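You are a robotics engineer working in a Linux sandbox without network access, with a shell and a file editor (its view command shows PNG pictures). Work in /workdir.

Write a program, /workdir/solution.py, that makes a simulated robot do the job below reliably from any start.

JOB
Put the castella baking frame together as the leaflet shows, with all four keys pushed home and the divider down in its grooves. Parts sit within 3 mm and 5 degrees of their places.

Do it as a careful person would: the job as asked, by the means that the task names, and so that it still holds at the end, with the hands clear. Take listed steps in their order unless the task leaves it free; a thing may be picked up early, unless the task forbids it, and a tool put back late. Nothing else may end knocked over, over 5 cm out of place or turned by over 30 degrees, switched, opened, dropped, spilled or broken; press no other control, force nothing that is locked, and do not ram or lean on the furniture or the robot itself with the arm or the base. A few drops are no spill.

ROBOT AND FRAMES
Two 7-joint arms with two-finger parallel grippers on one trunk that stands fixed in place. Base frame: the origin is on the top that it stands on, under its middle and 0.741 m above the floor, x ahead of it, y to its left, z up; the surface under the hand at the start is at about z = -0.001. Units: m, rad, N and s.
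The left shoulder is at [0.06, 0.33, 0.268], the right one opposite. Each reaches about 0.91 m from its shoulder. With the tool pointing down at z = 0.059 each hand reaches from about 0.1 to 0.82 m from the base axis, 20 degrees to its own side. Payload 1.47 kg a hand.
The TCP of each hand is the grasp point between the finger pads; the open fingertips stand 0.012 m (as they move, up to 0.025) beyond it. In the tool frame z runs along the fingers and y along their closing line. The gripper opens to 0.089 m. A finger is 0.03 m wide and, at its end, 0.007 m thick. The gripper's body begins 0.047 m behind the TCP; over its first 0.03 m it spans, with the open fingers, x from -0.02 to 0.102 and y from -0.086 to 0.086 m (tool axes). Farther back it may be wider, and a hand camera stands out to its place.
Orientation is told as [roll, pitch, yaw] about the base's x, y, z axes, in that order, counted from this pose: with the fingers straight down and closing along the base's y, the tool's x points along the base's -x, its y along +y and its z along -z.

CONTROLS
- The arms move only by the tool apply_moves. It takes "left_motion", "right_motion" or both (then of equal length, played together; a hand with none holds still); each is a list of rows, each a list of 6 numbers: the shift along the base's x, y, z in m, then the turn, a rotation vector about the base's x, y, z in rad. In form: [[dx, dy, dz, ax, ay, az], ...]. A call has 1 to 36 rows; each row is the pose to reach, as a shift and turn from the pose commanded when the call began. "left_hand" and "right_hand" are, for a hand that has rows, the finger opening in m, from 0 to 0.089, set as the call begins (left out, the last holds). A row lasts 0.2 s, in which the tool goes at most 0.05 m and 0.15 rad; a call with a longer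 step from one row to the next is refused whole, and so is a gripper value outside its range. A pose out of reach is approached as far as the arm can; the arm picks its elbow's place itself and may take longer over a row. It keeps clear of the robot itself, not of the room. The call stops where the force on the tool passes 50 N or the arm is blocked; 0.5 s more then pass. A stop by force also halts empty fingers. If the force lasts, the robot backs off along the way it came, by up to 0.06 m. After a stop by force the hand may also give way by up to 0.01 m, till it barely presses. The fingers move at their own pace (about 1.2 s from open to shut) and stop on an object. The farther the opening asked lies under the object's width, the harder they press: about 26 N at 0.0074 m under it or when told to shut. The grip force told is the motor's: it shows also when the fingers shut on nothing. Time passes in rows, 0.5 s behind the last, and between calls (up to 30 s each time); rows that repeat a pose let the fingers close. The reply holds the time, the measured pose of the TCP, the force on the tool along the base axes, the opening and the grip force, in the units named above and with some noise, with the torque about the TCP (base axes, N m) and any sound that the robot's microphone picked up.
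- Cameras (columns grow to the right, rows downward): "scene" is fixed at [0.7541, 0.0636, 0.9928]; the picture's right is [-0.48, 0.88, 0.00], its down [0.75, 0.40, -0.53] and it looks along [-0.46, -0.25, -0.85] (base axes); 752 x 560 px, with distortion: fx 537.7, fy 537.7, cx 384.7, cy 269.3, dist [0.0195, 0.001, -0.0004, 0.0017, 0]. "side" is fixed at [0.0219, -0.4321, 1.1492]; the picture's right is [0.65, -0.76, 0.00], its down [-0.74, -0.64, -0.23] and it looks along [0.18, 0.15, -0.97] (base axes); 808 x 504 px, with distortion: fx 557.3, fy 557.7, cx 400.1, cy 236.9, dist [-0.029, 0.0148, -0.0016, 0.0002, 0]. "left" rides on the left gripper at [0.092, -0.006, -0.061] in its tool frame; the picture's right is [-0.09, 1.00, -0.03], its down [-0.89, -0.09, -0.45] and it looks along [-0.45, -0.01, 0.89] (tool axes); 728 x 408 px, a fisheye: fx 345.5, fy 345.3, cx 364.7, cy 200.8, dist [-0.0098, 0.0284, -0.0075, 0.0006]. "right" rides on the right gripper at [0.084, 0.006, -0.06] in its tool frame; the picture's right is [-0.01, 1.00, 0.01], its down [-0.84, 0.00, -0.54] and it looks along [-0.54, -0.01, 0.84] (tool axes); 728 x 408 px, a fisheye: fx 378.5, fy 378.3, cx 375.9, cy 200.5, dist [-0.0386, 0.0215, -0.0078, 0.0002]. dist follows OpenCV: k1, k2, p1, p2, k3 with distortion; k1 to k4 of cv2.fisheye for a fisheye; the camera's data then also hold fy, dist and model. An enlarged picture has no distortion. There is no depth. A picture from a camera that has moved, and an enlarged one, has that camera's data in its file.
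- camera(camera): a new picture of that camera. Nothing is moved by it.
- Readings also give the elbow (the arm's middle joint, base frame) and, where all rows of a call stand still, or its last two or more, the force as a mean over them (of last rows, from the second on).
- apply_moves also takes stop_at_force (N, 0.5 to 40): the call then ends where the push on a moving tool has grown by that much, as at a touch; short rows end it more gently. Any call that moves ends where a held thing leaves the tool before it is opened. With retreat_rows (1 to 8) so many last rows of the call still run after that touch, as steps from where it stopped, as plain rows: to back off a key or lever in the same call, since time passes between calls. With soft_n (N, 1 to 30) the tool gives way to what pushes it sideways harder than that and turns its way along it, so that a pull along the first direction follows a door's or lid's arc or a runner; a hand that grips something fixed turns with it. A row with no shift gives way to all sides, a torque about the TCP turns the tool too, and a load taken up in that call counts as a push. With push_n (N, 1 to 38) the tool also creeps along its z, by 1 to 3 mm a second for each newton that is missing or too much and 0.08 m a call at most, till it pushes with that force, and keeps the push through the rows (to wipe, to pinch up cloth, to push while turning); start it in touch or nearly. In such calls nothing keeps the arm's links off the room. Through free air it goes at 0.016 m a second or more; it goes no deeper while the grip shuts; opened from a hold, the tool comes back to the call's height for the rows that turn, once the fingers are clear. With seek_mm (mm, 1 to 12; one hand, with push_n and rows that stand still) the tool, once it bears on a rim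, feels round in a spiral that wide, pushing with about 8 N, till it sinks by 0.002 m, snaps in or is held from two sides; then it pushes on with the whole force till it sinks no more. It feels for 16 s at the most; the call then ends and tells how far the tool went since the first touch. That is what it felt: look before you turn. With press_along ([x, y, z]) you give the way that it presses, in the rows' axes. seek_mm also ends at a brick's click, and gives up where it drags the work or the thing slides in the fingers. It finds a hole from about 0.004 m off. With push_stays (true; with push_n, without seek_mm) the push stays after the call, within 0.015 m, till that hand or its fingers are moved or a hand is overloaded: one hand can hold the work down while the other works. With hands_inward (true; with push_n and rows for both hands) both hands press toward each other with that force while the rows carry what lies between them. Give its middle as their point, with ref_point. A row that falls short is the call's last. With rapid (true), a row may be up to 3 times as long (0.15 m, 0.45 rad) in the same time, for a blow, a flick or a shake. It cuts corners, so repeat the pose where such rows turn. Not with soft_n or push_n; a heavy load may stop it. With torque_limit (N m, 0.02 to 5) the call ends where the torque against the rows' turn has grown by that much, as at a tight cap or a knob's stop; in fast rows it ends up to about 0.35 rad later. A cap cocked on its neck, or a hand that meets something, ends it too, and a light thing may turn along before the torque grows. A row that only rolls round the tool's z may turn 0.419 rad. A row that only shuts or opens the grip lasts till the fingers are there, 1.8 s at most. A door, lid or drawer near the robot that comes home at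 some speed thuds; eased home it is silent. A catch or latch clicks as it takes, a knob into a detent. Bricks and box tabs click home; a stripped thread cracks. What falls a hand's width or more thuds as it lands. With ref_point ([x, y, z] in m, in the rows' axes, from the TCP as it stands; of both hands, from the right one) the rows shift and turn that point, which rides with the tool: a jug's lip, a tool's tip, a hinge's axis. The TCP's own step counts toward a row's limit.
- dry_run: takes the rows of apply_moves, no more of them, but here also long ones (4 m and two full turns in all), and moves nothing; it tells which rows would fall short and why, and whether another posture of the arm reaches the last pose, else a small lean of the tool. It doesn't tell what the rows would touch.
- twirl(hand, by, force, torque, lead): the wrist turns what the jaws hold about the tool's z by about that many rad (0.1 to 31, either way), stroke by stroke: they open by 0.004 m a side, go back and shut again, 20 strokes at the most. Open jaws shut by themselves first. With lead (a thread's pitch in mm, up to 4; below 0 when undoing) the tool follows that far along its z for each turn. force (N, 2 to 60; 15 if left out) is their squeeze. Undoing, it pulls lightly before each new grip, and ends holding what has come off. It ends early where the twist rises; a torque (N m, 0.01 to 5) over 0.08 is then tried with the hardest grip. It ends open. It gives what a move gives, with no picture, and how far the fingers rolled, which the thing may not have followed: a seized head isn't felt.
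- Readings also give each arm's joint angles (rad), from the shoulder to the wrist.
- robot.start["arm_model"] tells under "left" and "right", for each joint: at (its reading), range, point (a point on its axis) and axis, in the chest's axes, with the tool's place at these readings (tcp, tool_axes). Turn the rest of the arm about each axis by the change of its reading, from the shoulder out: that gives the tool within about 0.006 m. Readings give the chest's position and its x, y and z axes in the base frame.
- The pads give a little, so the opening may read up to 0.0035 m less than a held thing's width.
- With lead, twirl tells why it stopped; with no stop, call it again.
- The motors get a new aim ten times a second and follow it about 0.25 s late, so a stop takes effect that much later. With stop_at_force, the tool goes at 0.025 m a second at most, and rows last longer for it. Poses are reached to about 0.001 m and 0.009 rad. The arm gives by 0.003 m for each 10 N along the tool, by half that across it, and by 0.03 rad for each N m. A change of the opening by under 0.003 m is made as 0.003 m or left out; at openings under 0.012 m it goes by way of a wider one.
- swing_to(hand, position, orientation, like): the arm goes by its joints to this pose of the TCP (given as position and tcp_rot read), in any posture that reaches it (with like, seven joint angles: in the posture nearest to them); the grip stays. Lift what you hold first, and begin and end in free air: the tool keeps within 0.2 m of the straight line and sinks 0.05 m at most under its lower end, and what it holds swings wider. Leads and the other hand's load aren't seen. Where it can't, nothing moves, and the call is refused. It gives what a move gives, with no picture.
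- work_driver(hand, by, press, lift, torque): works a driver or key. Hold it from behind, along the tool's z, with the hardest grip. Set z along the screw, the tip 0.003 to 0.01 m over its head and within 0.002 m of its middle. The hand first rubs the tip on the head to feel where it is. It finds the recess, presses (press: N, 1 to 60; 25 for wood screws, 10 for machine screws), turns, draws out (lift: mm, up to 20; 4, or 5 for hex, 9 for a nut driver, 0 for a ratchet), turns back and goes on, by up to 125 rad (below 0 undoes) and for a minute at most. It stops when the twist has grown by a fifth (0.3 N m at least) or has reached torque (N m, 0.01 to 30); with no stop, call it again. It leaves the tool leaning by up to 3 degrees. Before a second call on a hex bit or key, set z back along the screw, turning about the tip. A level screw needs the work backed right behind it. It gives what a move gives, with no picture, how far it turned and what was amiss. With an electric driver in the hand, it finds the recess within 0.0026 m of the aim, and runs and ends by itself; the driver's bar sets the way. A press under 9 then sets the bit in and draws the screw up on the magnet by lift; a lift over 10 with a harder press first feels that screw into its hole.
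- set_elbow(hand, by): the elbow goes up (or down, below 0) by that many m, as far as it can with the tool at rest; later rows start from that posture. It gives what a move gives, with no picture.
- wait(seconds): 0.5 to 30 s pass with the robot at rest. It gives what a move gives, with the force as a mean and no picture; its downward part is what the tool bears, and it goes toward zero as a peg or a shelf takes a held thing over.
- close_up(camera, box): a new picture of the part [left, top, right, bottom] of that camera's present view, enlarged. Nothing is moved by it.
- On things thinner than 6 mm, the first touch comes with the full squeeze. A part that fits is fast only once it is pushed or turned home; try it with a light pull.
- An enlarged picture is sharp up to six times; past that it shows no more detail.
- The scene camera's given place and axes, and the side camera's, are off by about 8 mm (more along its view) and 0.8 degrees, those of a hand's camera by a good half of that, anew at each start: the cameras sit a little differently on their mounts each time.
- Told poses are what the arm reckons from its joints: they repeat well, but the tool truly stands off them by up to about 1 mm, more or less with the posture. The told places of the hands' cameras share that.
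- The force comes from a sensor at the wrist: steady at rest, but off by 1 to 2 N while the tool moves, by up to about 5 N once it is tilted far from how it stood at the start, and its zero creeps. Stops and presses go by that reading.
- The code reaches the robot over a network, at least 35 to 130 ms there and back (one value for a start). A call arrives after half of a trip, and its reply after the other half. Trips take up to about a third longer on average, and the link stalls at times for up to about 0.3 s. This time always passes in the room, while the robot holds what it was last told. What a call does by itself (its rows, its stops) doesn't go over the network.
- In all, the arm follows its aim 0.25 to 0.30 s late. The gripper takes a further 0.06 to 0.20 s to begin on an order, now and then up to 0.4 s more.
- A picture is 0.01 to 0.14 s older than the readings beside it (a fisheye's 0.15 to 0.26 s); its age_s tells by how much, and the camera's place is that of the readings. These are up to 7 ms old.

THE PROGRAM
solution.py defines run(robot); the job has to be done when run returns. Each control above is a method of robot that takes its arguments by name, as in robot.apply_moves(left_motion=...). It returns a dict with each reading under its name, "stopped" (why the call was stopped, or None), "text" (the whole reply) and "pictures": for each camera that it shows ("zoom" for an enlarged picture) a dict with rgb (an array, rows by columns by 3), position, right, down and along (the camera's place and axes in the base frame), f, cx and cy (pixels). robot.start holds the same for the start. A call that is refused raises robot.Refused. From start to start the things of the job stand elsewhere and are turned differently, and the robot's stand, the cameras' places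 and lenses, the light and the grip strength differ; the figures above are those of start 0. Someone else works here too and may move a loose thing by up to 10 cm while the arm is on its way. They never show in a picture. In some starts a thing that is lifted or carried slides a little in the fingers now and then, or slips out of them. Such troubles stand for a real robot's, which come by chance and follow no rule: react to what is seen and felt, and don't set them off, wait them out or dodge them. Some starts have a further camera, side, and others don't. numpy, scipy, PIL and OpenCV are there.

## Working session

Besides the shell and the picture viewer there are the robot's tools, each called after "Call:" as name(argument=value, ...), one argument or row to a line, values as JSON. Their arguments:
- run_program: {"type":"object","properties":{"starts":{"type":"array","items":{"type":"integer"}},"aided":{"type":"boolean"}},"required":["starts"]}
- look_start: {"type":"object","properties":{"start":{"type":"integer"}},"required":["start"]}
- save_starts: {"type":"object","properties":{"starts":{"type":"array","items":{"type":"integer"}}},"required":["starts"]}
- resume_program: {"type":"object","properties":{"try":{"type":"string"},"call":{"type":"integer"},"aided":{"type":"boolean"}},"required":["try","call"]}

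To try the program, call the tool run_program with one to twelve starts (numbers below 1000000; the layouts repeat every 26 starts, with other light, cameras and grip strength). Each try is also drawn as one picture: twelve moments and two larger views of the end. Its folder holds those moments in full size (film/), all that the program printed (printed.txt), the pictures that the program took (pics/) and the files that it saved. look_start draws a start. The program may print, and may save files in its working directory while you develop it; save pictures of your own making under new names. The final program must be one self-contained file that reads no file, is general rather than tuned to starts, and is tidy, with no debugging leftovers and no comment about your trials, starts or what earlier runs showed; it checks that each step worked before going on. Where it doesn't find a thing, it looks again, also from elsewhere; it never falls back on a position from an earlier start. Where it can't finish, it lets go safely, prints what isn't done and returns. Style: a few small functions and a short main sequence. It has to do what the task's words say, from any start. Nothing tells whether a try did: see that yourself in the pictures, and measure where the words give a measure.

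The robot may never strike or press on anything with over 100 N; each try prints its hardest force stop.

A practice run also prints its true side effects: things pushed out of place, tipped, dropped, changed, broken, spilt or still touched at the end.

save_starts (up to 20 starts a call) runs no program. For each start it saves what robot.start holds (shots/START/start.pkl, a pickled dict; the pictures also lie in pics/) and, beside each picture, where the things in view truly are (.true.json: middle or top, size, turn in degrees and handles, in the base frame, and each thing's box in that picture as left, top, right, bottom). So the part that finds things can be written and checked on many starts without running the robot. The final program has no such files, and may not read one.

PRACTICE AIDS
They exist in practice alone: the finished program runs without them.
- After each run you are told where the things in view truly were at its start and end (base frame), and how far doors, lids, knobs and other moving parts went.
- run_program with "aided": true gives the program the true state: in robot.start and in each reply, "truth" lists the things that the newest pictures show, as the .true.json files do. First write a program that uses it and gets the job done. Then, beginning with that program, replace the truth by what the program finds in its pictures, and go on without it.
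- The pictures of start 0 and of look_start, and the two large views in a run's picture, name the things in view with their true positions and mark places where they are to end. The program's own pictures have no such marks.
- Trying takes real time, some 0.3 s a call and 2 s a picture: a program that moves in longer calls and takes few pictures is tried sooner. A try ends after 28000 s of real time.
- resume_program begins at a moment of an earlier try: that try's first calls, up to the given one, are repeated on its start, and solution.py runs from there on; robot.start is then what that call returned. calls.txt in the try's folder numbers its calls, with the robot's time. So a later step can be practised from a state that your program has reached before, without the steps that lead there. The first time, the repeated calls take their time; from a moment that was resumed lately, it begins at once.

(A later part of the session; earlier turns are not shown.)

```bash
cd /workdir && cat dev/p4_vision.py
```

```text
from p3_robot import *


# ---------------------------------------------------------------- fitting parts to pictures

CERTAIN = 0.6       # the support at which a part counts as seen
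STANDING = pose(turn=[NIL])
LYING = pose(turn=np.array([X, -X, Y, -Y]) * np.pi / 2)
SLIDING = np.diag([0.01, 0.01, 0, 0, 0, 0.1])
FREE = np.diag([0.01, 0.01, 0.005, 0.1, 0.1, 0.3])
IN_FINGERS = np.diag([0.005, 0.001, 0.005, 0.015, 0.1, 0.015])


def find_edges(cell, view, part, solid, reach):
    """Looks across the part's visible edges for those in the picture.

    Returns the indices and places of the edge points, the directions looked in, how far off the
    picture's edges lie, how clear they are, and the size of a pixel there.
    """
    points = apply(part.T, part.shape.points * cell.scale)
    tangents, inward = (v @ part.T[:3, :3].T for v in (part.shape.tangents, part.shape.inward))
    across = np.cross(tangents, unit(points - place(view.T)))
    index = np.flatnonzero(view.sees(points, solid) & (norm(across, axis=1) > 0.25))
    if len(index) < 4:
        return None
    points, across = points[index], (unit(across) * np.where(dot(across, inward) < 0, -1, 1)[:, None])[index]
    outline = dot(across, inward[index]) > 0.7
    points += across * (part.shape.bevels[index] * outline * np.median(abs(across @ part.T[:3, :3]), 1))[:, None]
    pixels, beside, ahead = view.project(np.array([points, points + across * MM, points + tangents[index] * MM]))[0]
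    grain = MM / norm(beside - pixels, axis=1)
    span = np.clip(reach / grain, 1.8, 30)[:, None]
    steps = np.arange(-int(span.max()) - 4, int(span.max()) + 5)
    grid = pixels[:, None] + steps[:, None] * unit(beside - pixels)[:, None]
    colour = sum(cv2.remap(view.rgb, (grid + k * unit(ahead - pixels)[:, None]).astype(np.float32), None,
                           cv2.INTER_LINEAR, borderMode=cv2.BORDER_REPLICATE) for k in (-1.5, 0, 1.5)) / 3
    slope = norm(colour[:, 2:] - colour[:, :-2], axis=2)
    before, here, after = slope[:, :-2], slope[:, 1:-1], slope[:, 2:]
    contrast = here / (norm(colour[:, 2:-2], axis=2) + 60)
    wood = np.maximum(sample(view.wood, grid), 0.7 * (part.shape is KEY) * (colour.max(2) < 70))
    clear = contrast ** 2 / (contrast ** 2 + 0.05 ** 2) * wood[:, 4:] * (1 - 0.3 * wood[:, :-4])
    offset = steps[2:-2] + (after - before) / np.maximum(4 * here - 2 * before - 2 * after, 1e-6)
    clear *= (here > before) & (here >= after) & (abs(offset) < span)
    best = np.arange(len(index)), np.argmax(clear * np.exp(-(steps[2:-2] / span) ** 2), axis=1)
    return index, points, across, offset[best].clip(-40, 40) * grain, clear[best], grain


def freedom(cell, part):
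    """How the part may be off its pose, as columns of shifts and turns."""
    for hand in cell.hands:
        if hand.load is part and not part.resting:
            return np.kron(np.eye(2), hand.T[:3, :3]) @ IN_FINGERS
    return SLIDING if part.resting else FREE


def fit(cell, views, parts, reaches, fixed=(), calibrate=False):
    """Moves the parts and nudges the views till their edges agree, looking so many mm far in each round.

    The fixed views stay put. To calibrate, the cameras' errors, the board's level and the parts'
    scale are fitted too.
    """
    spreads = {part: freedom(cell, part) for part in parts}
    spreads[cell] = np.diag([0.02, 0.1, 0, 0, 0, 0]) * calibrate
    for view in views:
        spreads[view] = np.diag([0.7, 0.7, 0.7, 1.8, 1.8, 1.8]) * MM * (view not in fixed)
        spreads[view.camera] = np.diag([8, 8, 8, 14, 14, 14]) * MM * calibrate
    slots = {owner: np.arange(6) + 6 * k for k, owner in enumerate(spreads)}
    state = np.concatenate([np.linalg.pinv(spreads[o]) @ getattr(o, "error", np.zeros(6)) for o in spreads])
    for reach in np.array(reaches) * MM:
        normal, pull, solid = np.eye(len(state)), -state, cell.solid({*cell.parts, *parts})
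        for view, part in itertools.product(views, parts):
            if found := find_edges(cell, view, part, solid, reach):
                _, points, across, miss, clear, grain = found
                lens, lever = view.T, points - place(part.T)
                blind = -np.c_[across, np.cross(points - place(lens), across)]
                growth = dot(across, lever + Z * part.resting * (part.T[2, 3] - cell.level)) / cell.scale
                effects = {part: np.c_[across, np.cross(lever, across)], view: blind,
                           view.camera: blind @ np.kron(np.eye(2), lens[:3, :3]),
                           cell: np.c_[across[:, 2] * part.resting, growth, np.zeros((len(points), 4))]}
                effect = np.hstack([effects[owner] @ spreads[owner] for owner in effects])
                weight = clear / (1 + (miss / np.hypot(0.4 * grain, 0.3 * reach)) ** 2) / np.hypot(1.5 * grain, MM) ** 2
                slot = np.concatenate([slots[owner] for owner in effects])
                normal[np.ix_(slot, slot)] += effect.T * weight @ effect
                pull[slot] += effect.T * weight @ miss
        step = np.linalg.solve(normal, pull)
        state += step
        for owner, spread in spreads.items():
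            owner.nudge(spread @ step[slots[owner]])
        for part in {*cell.parts, *parts}:
            part.T = cell.settled(part.shape, part.T) if calibrate and part.resting else part.T


def support(cell, views, part):
    """How well the pictures bear the part out, from 0 to 1, and on how many edge points that rests."""
    hits, counts, solid = np.zeros(3), np.zeros(3), cell.solid({*cell.parts, part})
    for view in views:
        if found := find_edges(cell, view, part, solid, MM):
            index, _, _, miss, clear, grain = found
            kind, worth = abs(part.shape.tangents[index]).argmax(1), np.minimum(MM / grain, 1) ** 2
            hits += np.bincount(kind, worth * np.minimum(clear / 0.5, 1) * (abs(miss) < np.hypot(grain, 0.5 * MM)), 3)
            counts += np.bincount(kind, worth, 3)
    weights = np.sqrt(counts)
    return hits / np.maximum(counts, 1) @ weights / max(weights.sum(), 1), counts.sum()


# ---------------------------------------------------------------- searching for parts

def edge_field(view, blur):
    """The direction (as a doubled angle) and clearness of the wood's edges around each pixel."""
    bright = norm(view.rgb, axis=2) + 60
    gx, gy = (cv2.Sobel(view.rgb, cv2.CV_32F, *order) / 4 for order in ((1, 0), (0, 1)))
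    field = np.dstack([dot(gx, gx) - dot(gy, gy), 2 * dot(gx, gy)])
    field *= (cv2.dilate(view.wood, np.ones((3, 3))) / (norm(field, axis=2) + (0.08 * bright) ** 2))[..., None]
    return cv2.GaussianBlur(field, (0, 0), blur) * max(1, blur / 1.5)


def rating(cell, views, shape, at):
    """A function that rates poses of the shape near a place by the edges and wood that the pictures show."""
    fields = [edge_field(view, np.clip(2 * MM * view.focal[0] / norm(at - place(view.T)), 1.2, 7)) for view in views]
    kind = abs(shape.tangents).argmax(1)
    odds = np.bincount(kind)[kind] ** -0.5
    picked = np.random.default_rng(0).choice(len(kind), 64, replace=False, p=odds / odds.sum())
    local = np.concatenate([shape.points[picked], shape.points[picked] + MM * shape.tangents[picked], shape.inside[:24]])

    def rate(poses):
        points, total, looks = apply(poses, local * cell.scale).astype(np.float32), 0, 0.5
        for view, field in zip(views, fields):
            pixels, seen = view.project(points)
            x, y = np.moveaxis(unit(pixels[:, 64:128] - pixels[:, :64]), -1, 0)
            edges = dot(sample(field, pixels[:, :64]), np.stack([y * y - x * x, -2 * x * y], -1)).clip(0)
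            bare = 1 - sample(view.maybe_wood, pixels[:, 128:])
            total += (edges * seen[:, :64]).mean(1) - 0.5 * (bare * seen[:, 128:]).mean(1)
            looks += seen.mean(1)
        return total / looks

    return rate


def evolve(poses, rate, shape, spread, rounds=6):
    """The best distinct poses that come of varying the best of these again and again."""
    rng, scores = np.random.default_rng(0), rate(poses)
    for k in range(rounds + 1):
        order = np.argsort(-scores)[:600]
        marks = np.c_[place(poses[order]), (abs(poses[order, :3, :3]) * shape.half).reshape(-1, 9)]
        beaten = np.tril(norm(marks[:, None] - marks, axis=2) < 8 * MM, -1).any(1)
        kept = order[~beaten][:max(4, 24 - 4 * k)]
        if k == rounds:
            return poses[kept]
        steps = rng.normal(size=(300 // len(kept), len(kept), 6)) @ spread.T * 0.6 * 0.72 ** k
        young = moved(poses[kept], steps[..., :3], steps[..., 3:]).reshape(-1, 4, 4)
        poses, scores = np.concatenate([poses[kept], young]), np.r_[scores[kept], rate(young)]


class Hull:
    """The cubes over the board that look like wood in all pictures, or all but a few."""
    CUBE = 0.005

    def __init__(self, cell, views, slack):
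        corner = np.r_[-cell.board_half - 0.14, cell.level - cell.board[2, 3] - 0.012]
        self.T, self.size = cell.board @ pose(corner), (np.r_[-2 * corner[:2], 0.16] / self.CUBE).astype(int)
        cubes = np.argwhere(np.ones(self.size - 2)) + 1
        points, misses = apply(self.T, cubes * self.CUBE).astype(np.float32), np.zeros(len(cubes))
        for view in views:
            pixels, seen = view.project(points)
            misses += seen * (1 - sample(cv2.dilate(view.maybe_wood, np.ones((slack, slack))), pixels) ** 2)
            cubes, points, misses = (a[misses < 2.5] for a in (cubes, points, misses))
        hits = []
        for view in views:
            (pixels, seen), rays = view.project(points), points - place(view.T)
            behind = points + rays * ((cell.level - points[:, 2]) / np.minimum(rays[:, 2], -MM))[:, None]
            hits.append(seen * sample(view.wood * (1 - view.hidden), pixels) ** 2 * cell.on_board(behind, -0.11))
        kept = np.sum(hits, 0) > 1
        self.cubes, self.points, self.misses, self.hits = cubes[kept], points[kept], misses[kept], np.array(hits)[:, kept]
        self.cell, self.views, self.odds = cell, views, np.zeros(self.size)

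    def focus_on(self, shape):
        """Rates each cube by the shape's wood seen through it that no known thing accounts for."""
        known = np.concatenate([grown(self.cell.bulk(self.cell.parts), 1.5 * MM), self.cell.furniture[:1]])
        fresh, red, looks = 0, 0, 0.5
        for view, hit in zip(self.views, self.hits):
            (pixels, seen), rays = view.project(self.points), self.points - place(view.T)
            ahead = first_hit(place(view.T), unit(rays), known)
            seen = seen * (ahead > norm(rays, axis=1)) * (1 - sample(view.hidden, pixels))
            fresh += hit * np.where(np.isinf(ahead), 1, 0.1)
            red += seen * sample(view.redwood, pixels)
            looks += seen
        odds = (red / looks) ** 2 * (1 - 0.5 ** self.hits.sum(0)) if shape is KEY else 1 - 0.5 ** fresh
        self.odds[tuple(self.cubes.T)] = odds * 0.45 ** self.misses * ~covered(self.points, known)

    def fill(self, shape, poses):
        cubes = np.rint(apply(inv(self.T) @ poses, shape.inside * self.cell.scale) / self.CUBE).astype(int)
        return self.odds[tuple(np.moveaxis(cubes.clip(0, self.size - 1), -1, 0))].mean(-1)

    def guesses(self, shape, faces, resting, count=40000):
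        """Poses of the shape, on one of these faces, that lie well inside the hull."""
        rng, odds = np.random.default_rng(0), self.odds[tuple(self.cubes.T)] ** 3 + 1e-9
        if not len(odds):
            raise Setback(f"no {shape.name} is in sight")
        at = rng.choice(self.points, count, p=odds / odds.sum()) + rng.normal(0, 3 * MM, (count, 3))
        poses = pose(at, Z * rng.uniform(0, 2 * np.pi, (count, 1))) @ rng.choice(faces, count) @ pose(-shape.bulk[0, 3])
        poses = self.cell.settled(shape, poses) if resting else poses
        return poses[np.argsort(-self.fill(shape, poses))[:1500]]


def distinct(cell, part):
    """Whether the part takes up room of its own, and not that of a known part."""
    return covered(apply(part.T, part.shape.inside * cell.scale), cell.solid(cell.parts)).mean() < 0.4


def best_fit(cell, views, shape, poses, resting, reaches=(5, 4, 3, 2, 1), calibrate=False):
    """The part that fits the pictures best from one of the poses, and its support."""
    tuned = [cell, *views, *cell.cameras.values()]
    before, results = [vars(owner).copy() for owner in tuned], []
    for T in poses:
        part = Part(shape, T, resting)
        fit(cell, views, [part], reaches, calibrate=calibrate)
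        results.append((part, support(cell, views, part)[0] * distinct(cell, part), [vars(owner).copy() for owner in tuned]))
        for owner, values in zip(tuned, before):
            vars(owner).update(values)
    part, score, after = max(results, key=lambda result: result[1])
    for owner, values in zip(tuned, after if calibrate else before):
        vars(owner).update(values)
    return part, score


def find(cell, views, hull, shape, **fitting):
    """The likeliest part of this shape among the wood that no known part accounts for, and its support."""
    lying = LYING if shape is KEY else LYING[:2]
    stances = (STANDING, True), (lying, True), (np.concatenate([STANDING, lying]), False)
    hull.focus_on(shape)
    best = None, -1
    for faces, resting in (*stances, (pose(turn=Rotation.random(2000, 0).as_rotvec()), False)):
        guesses = hull.guesses(shape, faces, resting)
        rate = rating(cell, views, shape, place(guesses[0]))
        poses = evolve(guesses, lambda T: rate(T) + 0.4 * hull.fill(shape, T), shape, SLIDING if resting else FREE)
        part, _ = best_fit(cell, views, shape, poses[:3], resting, **fitting)
        best = max(best, best_fit(cell, views, shape, part.T @ shape.similar, resting, (2, 1, 1)), key=lambda r: r[1])
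        if best[1] > CERTAIN + 0.05 or fitting:
            break
    return best


# ---------------------------------------------------------------- looking

KIT = [SIDE, SIDE, HOLDER, END, END, DIVIDER, KEY, KEY, KEY, KEY]


def overview(cell, count):
    """Pictures of the whole board from both hands and from the fixed cameras."""
    views = []
    for hand in cell.hands:
        hand.other.park()
        spots = np.linspace(-0.36, 0.36, count)[:, None] * X + cell.rng.normal(0, 0.02, (count, 3)) + 0.04 * Z
        views += scan(hand, apply(cell.board, spots), 0.34, 0.28)
    cell.hands[-1].park()
    return views + [cell.picture(name) for name in cell.cameras if name not in ("left", "right")]


def inspect(cell, spot, count):
    """Close pictures of a spot from both hands."""
    views = []
    for hand in cell.hands:
        hand.other.park()
        views += scan(hand, [spot] * count, 0.2, cell.level + 0.16)
    return views


def calibrate(cell, views):
    """Finds the board, and learns the cameras' errors and the parts' size from one long side."""
    cell.find_bench(views)
    cell.parts, cell.scale, cell.level = [], 1.0, cell.board[2, 3]
    for camera in cell.cameras.values():
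        camera.error = np.zeros(6)
    side, score = find(cell, views, Hull(cell, views, 7), SIDE, reaches=(14, 12, 10, 8, 6, 5, 4, 3, 2, 2), calibrate=True)
    if score < CERTAIN:
        raise Setback("no long side is in sight")
    cell.parts = [side]
    take_stock(cell, views)
    middle = np.mean([hand.shoulder for hand in cell.hands], 0) + 0.35 * X
    views += inspect(cell, min((place(part.T) for part in cell.parts), key=lambda at: norm(at - middle)), 4)
    fit(cell, views, cell.parts, (4, 3, 2, 2, 1, 1), calibrate=True)
    cell.calibrated = True


def take_stock(cell, views):
    """Searches the pictures for the parts that are not known, and looks closer where they leave doubt."""
    hull = Hull(cell, views, 3 if cell.calibrated else 5)
    for k, shape in enumerate(KIT):
        if len(cell.of(shape)) == KIT[:k].count(shape):
            part, score = find(cell, views, hull, shape)
            if score < CERTAIN:
                views += inspect(cell, place(part.T), 2)
                hull = Hull(cell, views, 3)
                part, score = find(cell, views, hull, shape)
            note("found", shape.name, place(part.T), part.T[2, :3], score)
            if score >= CERTAIN:
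                cell.parts.append(part)
            elif shape is not KEY:
                raise Setback(f"a {shape.name} is nowhere to be seen")
            if not cell.calibrated and shape is not KEY:
                fit(cell, views, cell.parts, (6, 4, 3, 2), calibrate=True)
                hull = Hull(cell, views, 3) if shape is HOLDER else hull


def relocate(cell, views, part):
    """Fits the part anew, searching around where it was."""
    spread, expected, trials = freedom(cell, part), part.T, []
    guesses = moved(part.T, *np.split(cell.rng.normal(size=(600, 6)) @ spread.T, 2, 1))
    for part.T in [expected, *evolve(guesses, rating(cell, views, part.shape, place(part.T)), part.shape, spread)[:2]]:
        fit(cell, views, [part], (3, 2, 2, 1, 1), views)
        score, count = support(cell, views, part)
        surprise = norm(np.linalg.pinv(spread) @ change(expected, part.T))
        trials.append((score * count / (count + 5) - 0.05 * surprise, part.T))
    note("    relocate", part.shape.name, [t[0] for t in trials])
    part.T = max(trials, key=lambda trial: trial[0])[1]


def refit(cell, views, parts, fixed=()):
    fit(cell, views, [part for part in parts if part.resting and part.shape is not KEY], (5, 4, 3, 2, 1), fixed)
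    for part in parts:
        relocate(cell, views, part)
    fit(cell, views, parts, (2, 1, 1), fixed)


def measure_upright_key(cell, views, key):
    """Measures how high the key stands and which way round; a hidden shank is on the side of the nearest hole."""
    def merit(T):
        key.T = T
        off = norm((holes - apply(T, KEY.bulk[1:, 3] * cell.scale))[:, :2], axis=1).min()
        return support(cell, views, key)[0] - 6 * off

    holes = np.concatenate([apply(part.T, part.shape.holes * cell.scale) for part in cell.parts])
    key.resting = False
    fit(cell, views, [key], (3, 2, 2, 1), views)
    key.T = max(plumb(key.T) @ KEY.similar, key=merit)
    note("    key", support(cell, views, key)[0], true_error(key))


def confirm(cell, views):
    """Fits the known parts anew, and forgets those that are not clearly seen."""
    for part in cell.parts:
        part.resting &= bool(near(part.T, plumb(part.T), MM, 0.002))
    refit(cell, views, cell.parts)
    record(cell, views, cell.parts)
    scores, cell.parts = {part: support(cell, views, part)[0] for part in cell.parts}, []
    for part in sorted(scores, key=scores.get, reverse=True):
        if scores[part] > CERTAIN + 0.08 and distinct(cell, part):
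            cell.parts.append(part)


def survey(cell):
    """Finds out where every part is."""
    views = overview(cell, 4 if cell.calibrated else 5)
    if cell.calibrated:
        confirm(cell, views)
        take_stock(cell, views)
    else:
        calibrate(cell, views)
    for part in cell.parts:
        flat = cell.settled(part.shape, plumb(part.T))
        if part.shape is KEY and part.T[2, 2] > 0.99:
            measure_upright_key(cell, views, part)
        elif near(part.T, flat, 1.5 * MM, 0.02):
            part.T = flat
        part.resting = True


def find_again(cell, part):
    """Searches close pictures for a part that has been pushed about."""
    views = inspect(cell, place(part.T), 2)
    cell.parts.remove(part)
    found, score = find(cell, views, Hull(cell, views, 3), part.shape)
    note("again", part.shape.name, change(part.T, found.T) / MM, score, true_error(found))
    cell.parts.append(part)
    if score < CERTAIN:
        raise Setback(f"a {part.shape.name} is not where it was")
    part.T = found.T


def look(hand, parts, watched=False):
    """Measures these parts and the hand's load with its camera, and with the other hand's if that is watching."""
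    cell, load = hand.cell, hand.load
    views = [cell.picture(owner.name) for owner in (hand, hand.other)[:1 + watched]]
    parts = [part for part in cell.parts if part is load or part in parts and support(cell, views, part)[1] > 40]
    before = [part.T for part in parts]  # debug
    refit(cell, views, parts, views[:1])
    record(cell, views, parts, before)
    for part in parts if load else cell.parts:
        inside = apply(part.T, part.shape.inside * cell.scale)
        wood = sample(views[0].wood, views[0].project(inside[views[0].sees(inside, cell.furniture)])[0])
        if (support(cell, views, part)[0] < CERTAIN) if part in parts else (1 - wood).sum() > 0.4 * len(inside):
            raise Setback(f"a {part.shape.name} is not where it was")
    if load:
        hand.hold = inv(hand.T) @ load.T


def watch(hand, spot):
    """Has the other hand look at the spot under this one from the side; returns whether it can."""
    cell, watcher = hand.cell, hand.other
    tools = moved(hand.aim, Z * np.c_[[-0.09, -0.045, 0]])
    swept = np.concatenate(hand.body(tools, hand.joints(tools), 0.04))
    screens = np.concatenate([hand.standing(), cell.solid(part for part in cell.parts if part is not hand.load)])

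    def dislike(angles, eyes):
        body = watcher.body(eyes @ inv(watcher.bracket), angles, watcher.opening)
        free = np.isinf(first_hit(spot, -axis(eyes, 2), screens)) & (gap(body, swept, 0.025) >= 0.025)
        return np.where(free, 0.05 * norm(angles - watcher.angles, axis=1) - 4 * abs(axis(eyes, 2) @ axis(hand.aim, 1)), np.inf)

    return aim_camera(watcher, spot, 0.2, dislike)


def study(hand, parts):
    """Measures how the parts stand to each other, in one picture from above."""
    def dislike(angles, eyes):
        return 0.1 * norm(angles - hand.angles, axis=1) + np.arccos(-eyes[:, 2, 2].clip(-1, 1))

    hand.other.park()
    if not aim_camera(hand, np.mean([place(part.T) for part in parts], 0), 0.27, dislike):
        raise Setback(f"the {hand.name} hand finds no place to look from")
    look(hand, parts)
```

```bash
cd /workdir && cat dev/p5_handling.py
```

```text
from p4_vision import *


# ---------------------------------------------------------------- gripping and carrying

HOVER = 0.065
PAD = np.hstack(choices(np.arange(-14, 15, 2), 0, np.arange(-29, 0, 2))) * MM      # spots on a pad, from its tip
Grasp = collections.namedtuple("Grasp", "approach hold width opening cost")


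def grasps(cell, shape, T):
    """All ways to grip a part that lies at T, as one Grasp of arrays, the best first.

    approach is the open tool's pose in the part's frame, hold the part's pose in the shut tool's
    frame. They differ where the tool leans out to reach a plank, which then tips to the fingers.
    """
    middle, half = shape.bulk[0, 3:] * cell.scale
    up, found = np.argmax(abs(T[2, :3])), []
    for across in (k for k in range(3) if k != up and half[k] < 0.04):
        y, z, width = np.eye(3)[across], -np.eye(3)[up] * np.sign(T[2, up]), 2 * half[across]
        extent = np.clip(half[3 - up - across] + (-0.014 if up == 2 else 0.005), 0, 0.09)
        offsets = np.linspace(-extent, extent, 1 + 2 * int(np.ceil(extent / (0.01 if shape is KEY else 0.023))))
        rolls = (0, 0.18, -0.18, 0.32, -0.32, 0.46, -0.46) if up == 2 and shape is not KEY else (0,)
        offset, pitch, share, roll, spare, flip = choices(offsets, (0, 0.3, -0.3, 0.55, -0.55, 0.8, -0.8), (0.95, 0.72, 0.5),
                                                          rolls, (0.018, 0.011, 0.006), (0, np.pi))
        depth = share * half[2] if up == 2 else share * (2 * half[up] - 1.4 * MM) - 0.015 * np.sin(abs(pitch))
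        grip = (framed(middle - z * half[up], np.cross(y, z), y, z) @ pose(offset * X + depth * Z, pitch * Y)
                @ pose(-fingertip(width) * Z, flip * Z))
        opening = np.minimum(width + spare + 0.09 * abs(roll), WIDEST)
        touched = (abs(apply(grip, PAD + fingertip(width) * Z) - middle) < half).all(2).sum(1, keepdims=True)
        cost = (abs(offset) * 14 + abs(pitch) * 1.5 + abs(roll) * 8 + (1 - share) * 2.5 + 0.008 / spare + 60 * width
                + np.where(touched > 9, 30 / (touched + 1), np.inf))
        found.append((pose(-0.004 * abs(roll) * z, roll * np.cross(y, z)) @ grip, inv(grip),
                      np.full(len(grip), width), opening[:, 0], cost[:, 0]))
    every = Grasp(*map(np.concatenate, zip(*found)))
    every.cost[:] += cell.rng.exponential(cell.unrest, len(every.cost))
    return pick(every, np.argsort(every.cost)[:np.isfinite(every.cost).sum()])


def pick(every, index):
    return Grasp(*(column[index] for column in every))


def within_reach(hand, tools):
    steep = tools[..., 2, 2] < -0.6
    steep[steep] = hand.reaches(tools[steep]) & hand.reaches(moved(tools[steep], HOVER * Z))
    return steep


def room_from_above(hand, tools, openings, obstacles):
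    """The least clearance on the way straight down to each tool pose."""
    room = np.zeros(len(tools))
    for opening in np.unique(openings):
        ways = moved(tools[openings == opening, None], Z * np.c_[[0, 0.3, 0.6, 1]] * HOVER)
        room[openings == opening] = hand.room(ways, opening, obstacles).min(1)
    return room


def free_grasps(hand, shape, T, obstacles):
    """The hand's grasps, square to the faces, that are in reach and free on a part at T."""
    every = grasps(hand.cell, shape, T)
    every = pick(every, near(every.approach @ every.hold, np.eye(4), MM, 0.01))
    every = pick(every, within_reach(hand, T @ every.approach))
    obstacles = np.concatenate([obstacles, hand.other.parked, placed(T, shape.bulk, hand.cell.scale)])
    return pick(every, room_from_above(hand, T @ every.approach, every.opening, obstacles) > MM)


def plan_carry(cell, part, start, goals):
    """A hand, a grasp and one of the goals such that the part can be taken from `start` and put there."""
    every = grasps(cell, part.shape, start)
    takes, puts = start @ every.approach, goals[:, None] @ inv(every.hold)
    others, plans = cell.bulk(p for p in cell.parts if p is not part), []
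    for hand in cell.hands:
        obstacles = np.concatenate([others, hand.other.parked])
        usable = np.flatnonzero(within_reach(hand, takes))
        pairs = np.argwhere(within_reach(hand, puts[:, usable]).T)
        for first in range(0, len(pairs), 120):
            k, goal = usable[pairs[first:first + 120, 0]], pairs[first:first + 120, 1]
            room = room_from_above(hand, takes[k], every.opening[k],
                                   np.concatenate([obstacles, placed(start, part.shape.bulk, cell.scale)]))
            room = np.minimum(room, room_from_above(hand, puts[goal, k], every.opening[k], obstacles))
            cost = every.cost[k] + 0.003 / room.clip(1e-6, 0.01) + (1 + puts[goal, k, 2, 2])
            best = np.argmin(cost)
            if room[best] > 0.8 * MM:
                plans.append((cost[best], hand, pick(every, k[best]), goals[goal[best]]))
                break
    return min(plans, key=lambda plan: plan[0])[1:] if plans else None


def backed_off(approach):
    """Tool poses on the way out of a grasp, along the tool."""
    return approach[..., None, :, :] @ pose(-Z * HOVER * np.c_[[0, 0.5, 1]])


def meeting_place(cell, part, giver, give, receive):
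    """A pose of the part, low over a free stretch of the board, at which the hands can hold it in these two grasps."""
    level = Rotation.align_vectors([-Z], [axis(give.approach + receive.approach, 2)])[0].as_rotvec()
    x, y, z, turn = choices(np.arange(-0.36, 0.37, 0.06), (-0.06, 0, 0.06), (0.07, 0.11, 0.16, 0.22), np.arange(0, 6.2, np.pi / 8))
    spots = cell.board @ pose(x * X + y * Y + z * Z, turn * Z) @ pose(turn=level)
    ways = {giver: backed_off(give.approach), giver.other: backed_off(receive.approach)}
    others = cell.bulk(p for p in cell.parts if p is not part)
    for hand, way in ways.items():
        spots = spots[hand.reaches(spots[:, None] @ way, -0.1).all(1)]
        spots = spots[hand.room(spots[:, None] @ way, WIDEST, others).min(1) > 0.015]
    spots = spots[gap(placed(spots, part.shape.bulk, cell.scale), np.concatenate([others, cell.furniture, cell.ground])) > 0.025]
    below = gap(placed(cell.settled(part.shape, spots), part.shape.bulk, cell.scale), others, 0.1)
    for spot in spots[np.argsort(spots[:, 2, 3] - below)][:60]:
        a, b = (hand.body(spot @ way, hand.joints(spot @ way), 0.04) for hand, way in ways.items())
        if min(gap(a[:, -3:], b[0], 0.04).min(), gap(b[:, -3:], a[0], 0.04).min()) >= 0.04:
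            return spot
    return None


def plan_hand_over(cell, part, start, goals):
    """A hand and its grasp to take the part up, the other's grasp to put it at a goal, where they meet, and that goal."""
    def grippers(every):
        return np.array([np.concatenate([*placed(backed_off(approach), np.concatenate([fingers(opening), PALM])),
                                         placed(approach, fingers(width))]) for approach, _, width, opening, _ in zip(*every)])

    others, pairs = cell.bulk(p for p in cell.parts if p is not part), []
    for giver in cell.hands:
        gives = pick(free_grasps(giver, part.shape, start, others), slice(80))
        for goal in goals[:4 if len(gives.cost) else 0]:
            receives = pick(free_grasps(giver.other, part.shape, goal, others), slice(80))
            receiving = grippers(receives)
            for k, giving in enumerate(grippers(gives) if len(receiving) else ()):
                room = gap(receiving, giving, 0.02)
                pairs += [(gives.cost[k] + receives.cost[j] + 0.01 / room[j], giver, pick(gives, k), pick(receives, j), goal)
                          for j in np.flatnonzero(room > 0.003)]
    for _, giver, give, receive, goal in sorted(pairs, key=lambda pair: pair[0])[:30]:
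        if (spot := meeting_place(cell, part, giver, give, receive)) is not None:
            return giver, give, receive, spot, goal
    return None


def take(hand, part, grasp, back=Z):
    """Looks at the part from close by, moves in around it and grips it."""
    if abs(hand.opening - grasp.opening) > 0.002:
        hand.set_opening(grasp.opening)
    hand.travel(moved(part.T @ grasp.approach, HOVER * back))
    planned = part.T
    look(hand, [part])
    if not near(planned, part.T, 0.008, 0.2):
        raise Setback(f"the {part.shape.name} has been moved")
    tool = part.T @ grasp.approach
    hand.glide(moved(tool, 0.04 * back), pause=1)
    if hand.glide(tool, stop_at_force=6) or not near(hand.T, tool, 0.003, 0.05):
        raise Setback(f"the fingers met something beside the {part.shape.name}")
    hand.set_opening(0)
    note("grip", part.shape.name, hand.opening, grasp.width, hand.reading("ft_force"))
    if not -0.004 < hand.opening - grasp.width < 0.002:
        hand.set_opening(grasp.opening)
        raise Setback(f"the fingers did not close on the {part.shape.name}")
    hand.load, hand.hold, hand.width, hand.loose_width = part, grasp.hold, hand.opening, grasp.opening


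def take_up(part, hand, grasp, goal):
    note("lift", part.shape.name, hand.name, grasp.cost, grasp.opening, place(grasp.approach), axis(grasp.approach, 2))
    hand.other.park()
    take(hand, part, grasp)
    part.resting = False
    hand.check_load()
    return hand, goal


def withdraw(hand):
    """Draws the fingers straight up, clear of all the parts."""
    hand.glide(moved(hand.aim, Z * max(hand.cell.level + 0.14 - hand.aim[2, 3], 0.02)), 0.015)


def release(hand):
    hand.load = None
    hand.set_opening(hand.loose_width)


def remoteness(cell, spots):
    """How far the poses are outside the range in which the nearer arm works at ease."""
    span = np.min([norm((place(spots) - hand.shoulder)[..., :2], axis=-1) for hand in cell.hands], 0)
    return (abs(span - 0.44) - 0.16).clip(0)


def free_spots(cell, part, close_to, enough=0.03):
    """Poses in which the part could be left on the board, clear of the frame's site, the best first."""
    x, y, turn = choices(np.arange(-0.42, 0.42, 0.015), np.arange(-0.15, 0.151, 0.015), np.arange(0, 6.2, np.pi / 12))
    stance = moved(plumb(part.T), -place(part.T))
    spots = cell.settled(part.shape, cell.board @ pose(x * X + y * Y, turn * Z) @ stance)
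    spots = spots[cell.on_board(apply(spots, np.c_[[0.7, -0.7]] * part.shape.bulk[0, 4] * cell.scale), 0.012).all(1)]
    solids = placed(spots, part.shape.bulk, cell.scale)
    others = np.concatenate([cell.bulk(p for p in cell.parts if p is not part), cell.furniture, TRUNK])
    room = np.minimum(gap(solids, cell.site, enough) + 0.012, gap(solids, others, enough))
    cost = norm(change(spots, close_to) * [1, 1, 1, 0, 0, 0.05], axis=1) - 10 * room + 3 * remoteness(cell, spots)
    return spots[room > 0.012][np.argsort(cost[room > 0.012])]


def stop_over(cell, part, goals, planner):
    """Moves the part to a place, if there is one, from which the planner can get it to one of the goals."""
    for spot in free_spots(cell, part, goals[0], 0.06)[:1000:23]:
        if (plan := plan_carry(cell, part, part.T, spot[None])) and planner(cell, part, spot, goals):
            set_down(*take_up(part, *plan))
            break


def hand_over(part, giver, give, receive, spot, goal):
    """One hand takes up the part and passes it to the other, which can so hold upright what had fallen over."""
    note("hand over", place(spot), place(receive.approach), axis(receive.approach, 2))
    take_up(part, giver, give, spot)
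    giver.travel(spot @ inv(giver.hold))
    look(giver, [])
    take(giver.other, part, receive, -axis(part.T @ receive.approach, 2))
    release(giver)
    giver.glide(backed_off(giver.aim)[-1], 0.015)
    giver.park()
    return giver.other, goal


def pressing_poses(cell, part):
    """Tool poses that have the shut fingertips on top of the part, those at its middle first."""
    middle, half = part.shape.bulk[0, 3:] * cell.scale
    offsets = np.hstack(choices(*[(0, 0.6, -0.6)] * 3)) * half
    points = apply(part.T, middle + offsets[np.argsort(norm(offsets, axis=1))])
    sky, rays = points[0] + Z, unit(points - points[0] - Z)
    tops = moved(cell.board, sky + rays * first_hit(sky, rays, cell.bulk([part]))[:, None] - place(cell.board))
    turn, lean = choices(np.arange(16) * np.pi / 8, (0, 0.01, -0.01, 0.25, -0.25, 0.45, -0.45, 0.6, -0.6))
    stances = pose(turn=turn * Z) @ pose(turn=lean * Y) @ pose(fingertip(0) * Z - 0.012 * np.sign(lean) * X) @ DOWN
    return (tops[:, None] @ stances).reshape(-1, 4, 4)


def plan_drag(cell, part):
    """A hand, its pose on top of a fallen part, and a shift that leaves more room to grip the part."""
    others = np.concatenate([cell.bulk(p for p in cell.parts if p is not part), cell.furniture, TRUNK])
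    lengths = np.c_[np.arange(0, 0.21, 0.01)]
    shifts = lengths[..., None] * axis(pose(turn=np.c_[np.arange(64)] * np.pi / 32 * Z), 0)
    spots, grasp = moved(part.T, shifts), pick(grasps(cell, part.shape, part.T), slice(2))
    room = gap(placed(spots, part.shape.bulk, cell.scale), others)
    passable = (room > min(room[0, 0], 0) - 2 * MM) & (cell.on_board(place(spots), 0.03) | ~cell.on_board(place(spots[0]), 0.03))
    gripper = placed(spots[:, :, None] @ grasp.approach, np.concatenate([fingers(grasp.opening[0]), PALM]))
    ease = gap(gripper, others, 0.015).max(2) - 0.3 * remoteness(cell, spots) - 0.05 * lengths
    better = (np.cumprod(passable, 0) > 0) & (ease > ease[0, 0] + 0.002)
    tools = pressing_poses(cell, part)
    for shift, hand in itertools.product(shifts[better][np.argsort(-cell.rng.normal(ease, cell.unrest / 15)[better])][:30], cell.hands):
        ways = moved(tools[:, None], np.array([NIL, shift, 0.03 * Z]))
        ways = ways[hand.reaches(ways, 0.05).all(1)][:300]
        for way in ways[hand.room(ways, 0, np.concatenate([others, hand.other.parked])).min(1) > 0.002][:1]:
            return hand, way[0], shift
    return None


def drag(part, hand, tool, shift):
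    """Draws a fallen part along the board with the shut fingers pressed lightly on it."""
    note("drag", part.shape.name, hand.name, shift, axis(tool, 2))
    hand.other.park()
    hand.set_opening(0)
    hand.travel(moved(tool, 0.02 * Z))
    if hand.glide(moved(tool, -0.012 * Z), 0.003, stop_at_force=3):
        hand.glide(moved(hand.aim, -1.5 * MM * Z))
        hand.glide(moved(hand.aim, shift), 0.004, stop_at_force=10)
        part.T = moved(part.T, (place(hand.T) - place(tool)) * [1, 1, 0])
    withdraw(hand)
    find_again(hand.cell, part)


def cramped(cell, part):
    """Whether the fingers could only just get around the part, or not at all."""
    others = grown(cell.bulk(p for p in cell.parts if p is not part), 0.003)
    return not any(len(free_grasps(hand, part.shape, part.T, others).cost) for hand in cell.hands)


def lift(cell, part, goals, drags=2):
    """Gets the part into a grip that suits one of the goals, if it can; returns the hand and that goal."""
    alike = (goals[:, None] @ part.shape.alike).reshape(-1, 4, 4)
    way_out = functools.cache(lambda: drags and abs(part.T[2, 2]) < 0.95 and plan_drag(cell, part))
    if not (part.fallen and cramped(cell, part) and way_out()):
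        for planner, action in ((plan_carry, take_up), (plan_hand_over, hand_over)):
            plan = planner(cell, part, part.T, alike)
            if not plan and (action is hand_over if part.fallen else part.shape is not KEY):
                stop_over(cell, part, alike, planner)
                plan = planner(cell, part, part.T, alike)
            if plan:
                return action(part, *plan)
    if not way_out():
        return None
    drag(part, *way_out())
    return lift(cell, part, goals, drags - 1)


def set_down(hand, goal):
    """Stands the hand's load on the board."""
    part = hand.load
    hand.travel(moved(goal, 0.03 * Z) @ inv(hand.hold))
    look(hand, [])
    hand.glide(moved(goal, 0.02 * Z) @ inv(hand.hold), 0.01, pause=1)
    hand.glide(goal @ inv(hand.hold), 0.002, stop_at_force=5)
    note("set down", change(goal, part.T) / MM)
    part.T, part.resting = goal, True
    release(hand)
    withdraw(hand)


def let_go(hand):
    """Leaves what the hand holds on a roomy place near by, and draws the hand up."""
    cell, part = hand.cell, hand.load
    if part and not part.resting:
        spots = free_spots(cell, part, part.T, 0.09)
        spots = spots[cell.on_board(place(spots), 0.07) & within_reach(hand, spots @ inv(hand.hold))][:600:3]
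        for spot in spots[hand.present_room(moved(spots, 0.02 * Z) @ inv(hand.hold)) > 0.012][:1]:
            attempt(set_down, hand, spot)
    if hand.load and not part.resting:
        attempt(lambda: hand.glide(cell.settled(part.shape, part.T) @ inv(hand.hold), stop_at_force=3))
    if hand.load:
        release(hand)
    if hand.aim[2, 3] < cell.level + 0.135:
        withdraw(hand)
```

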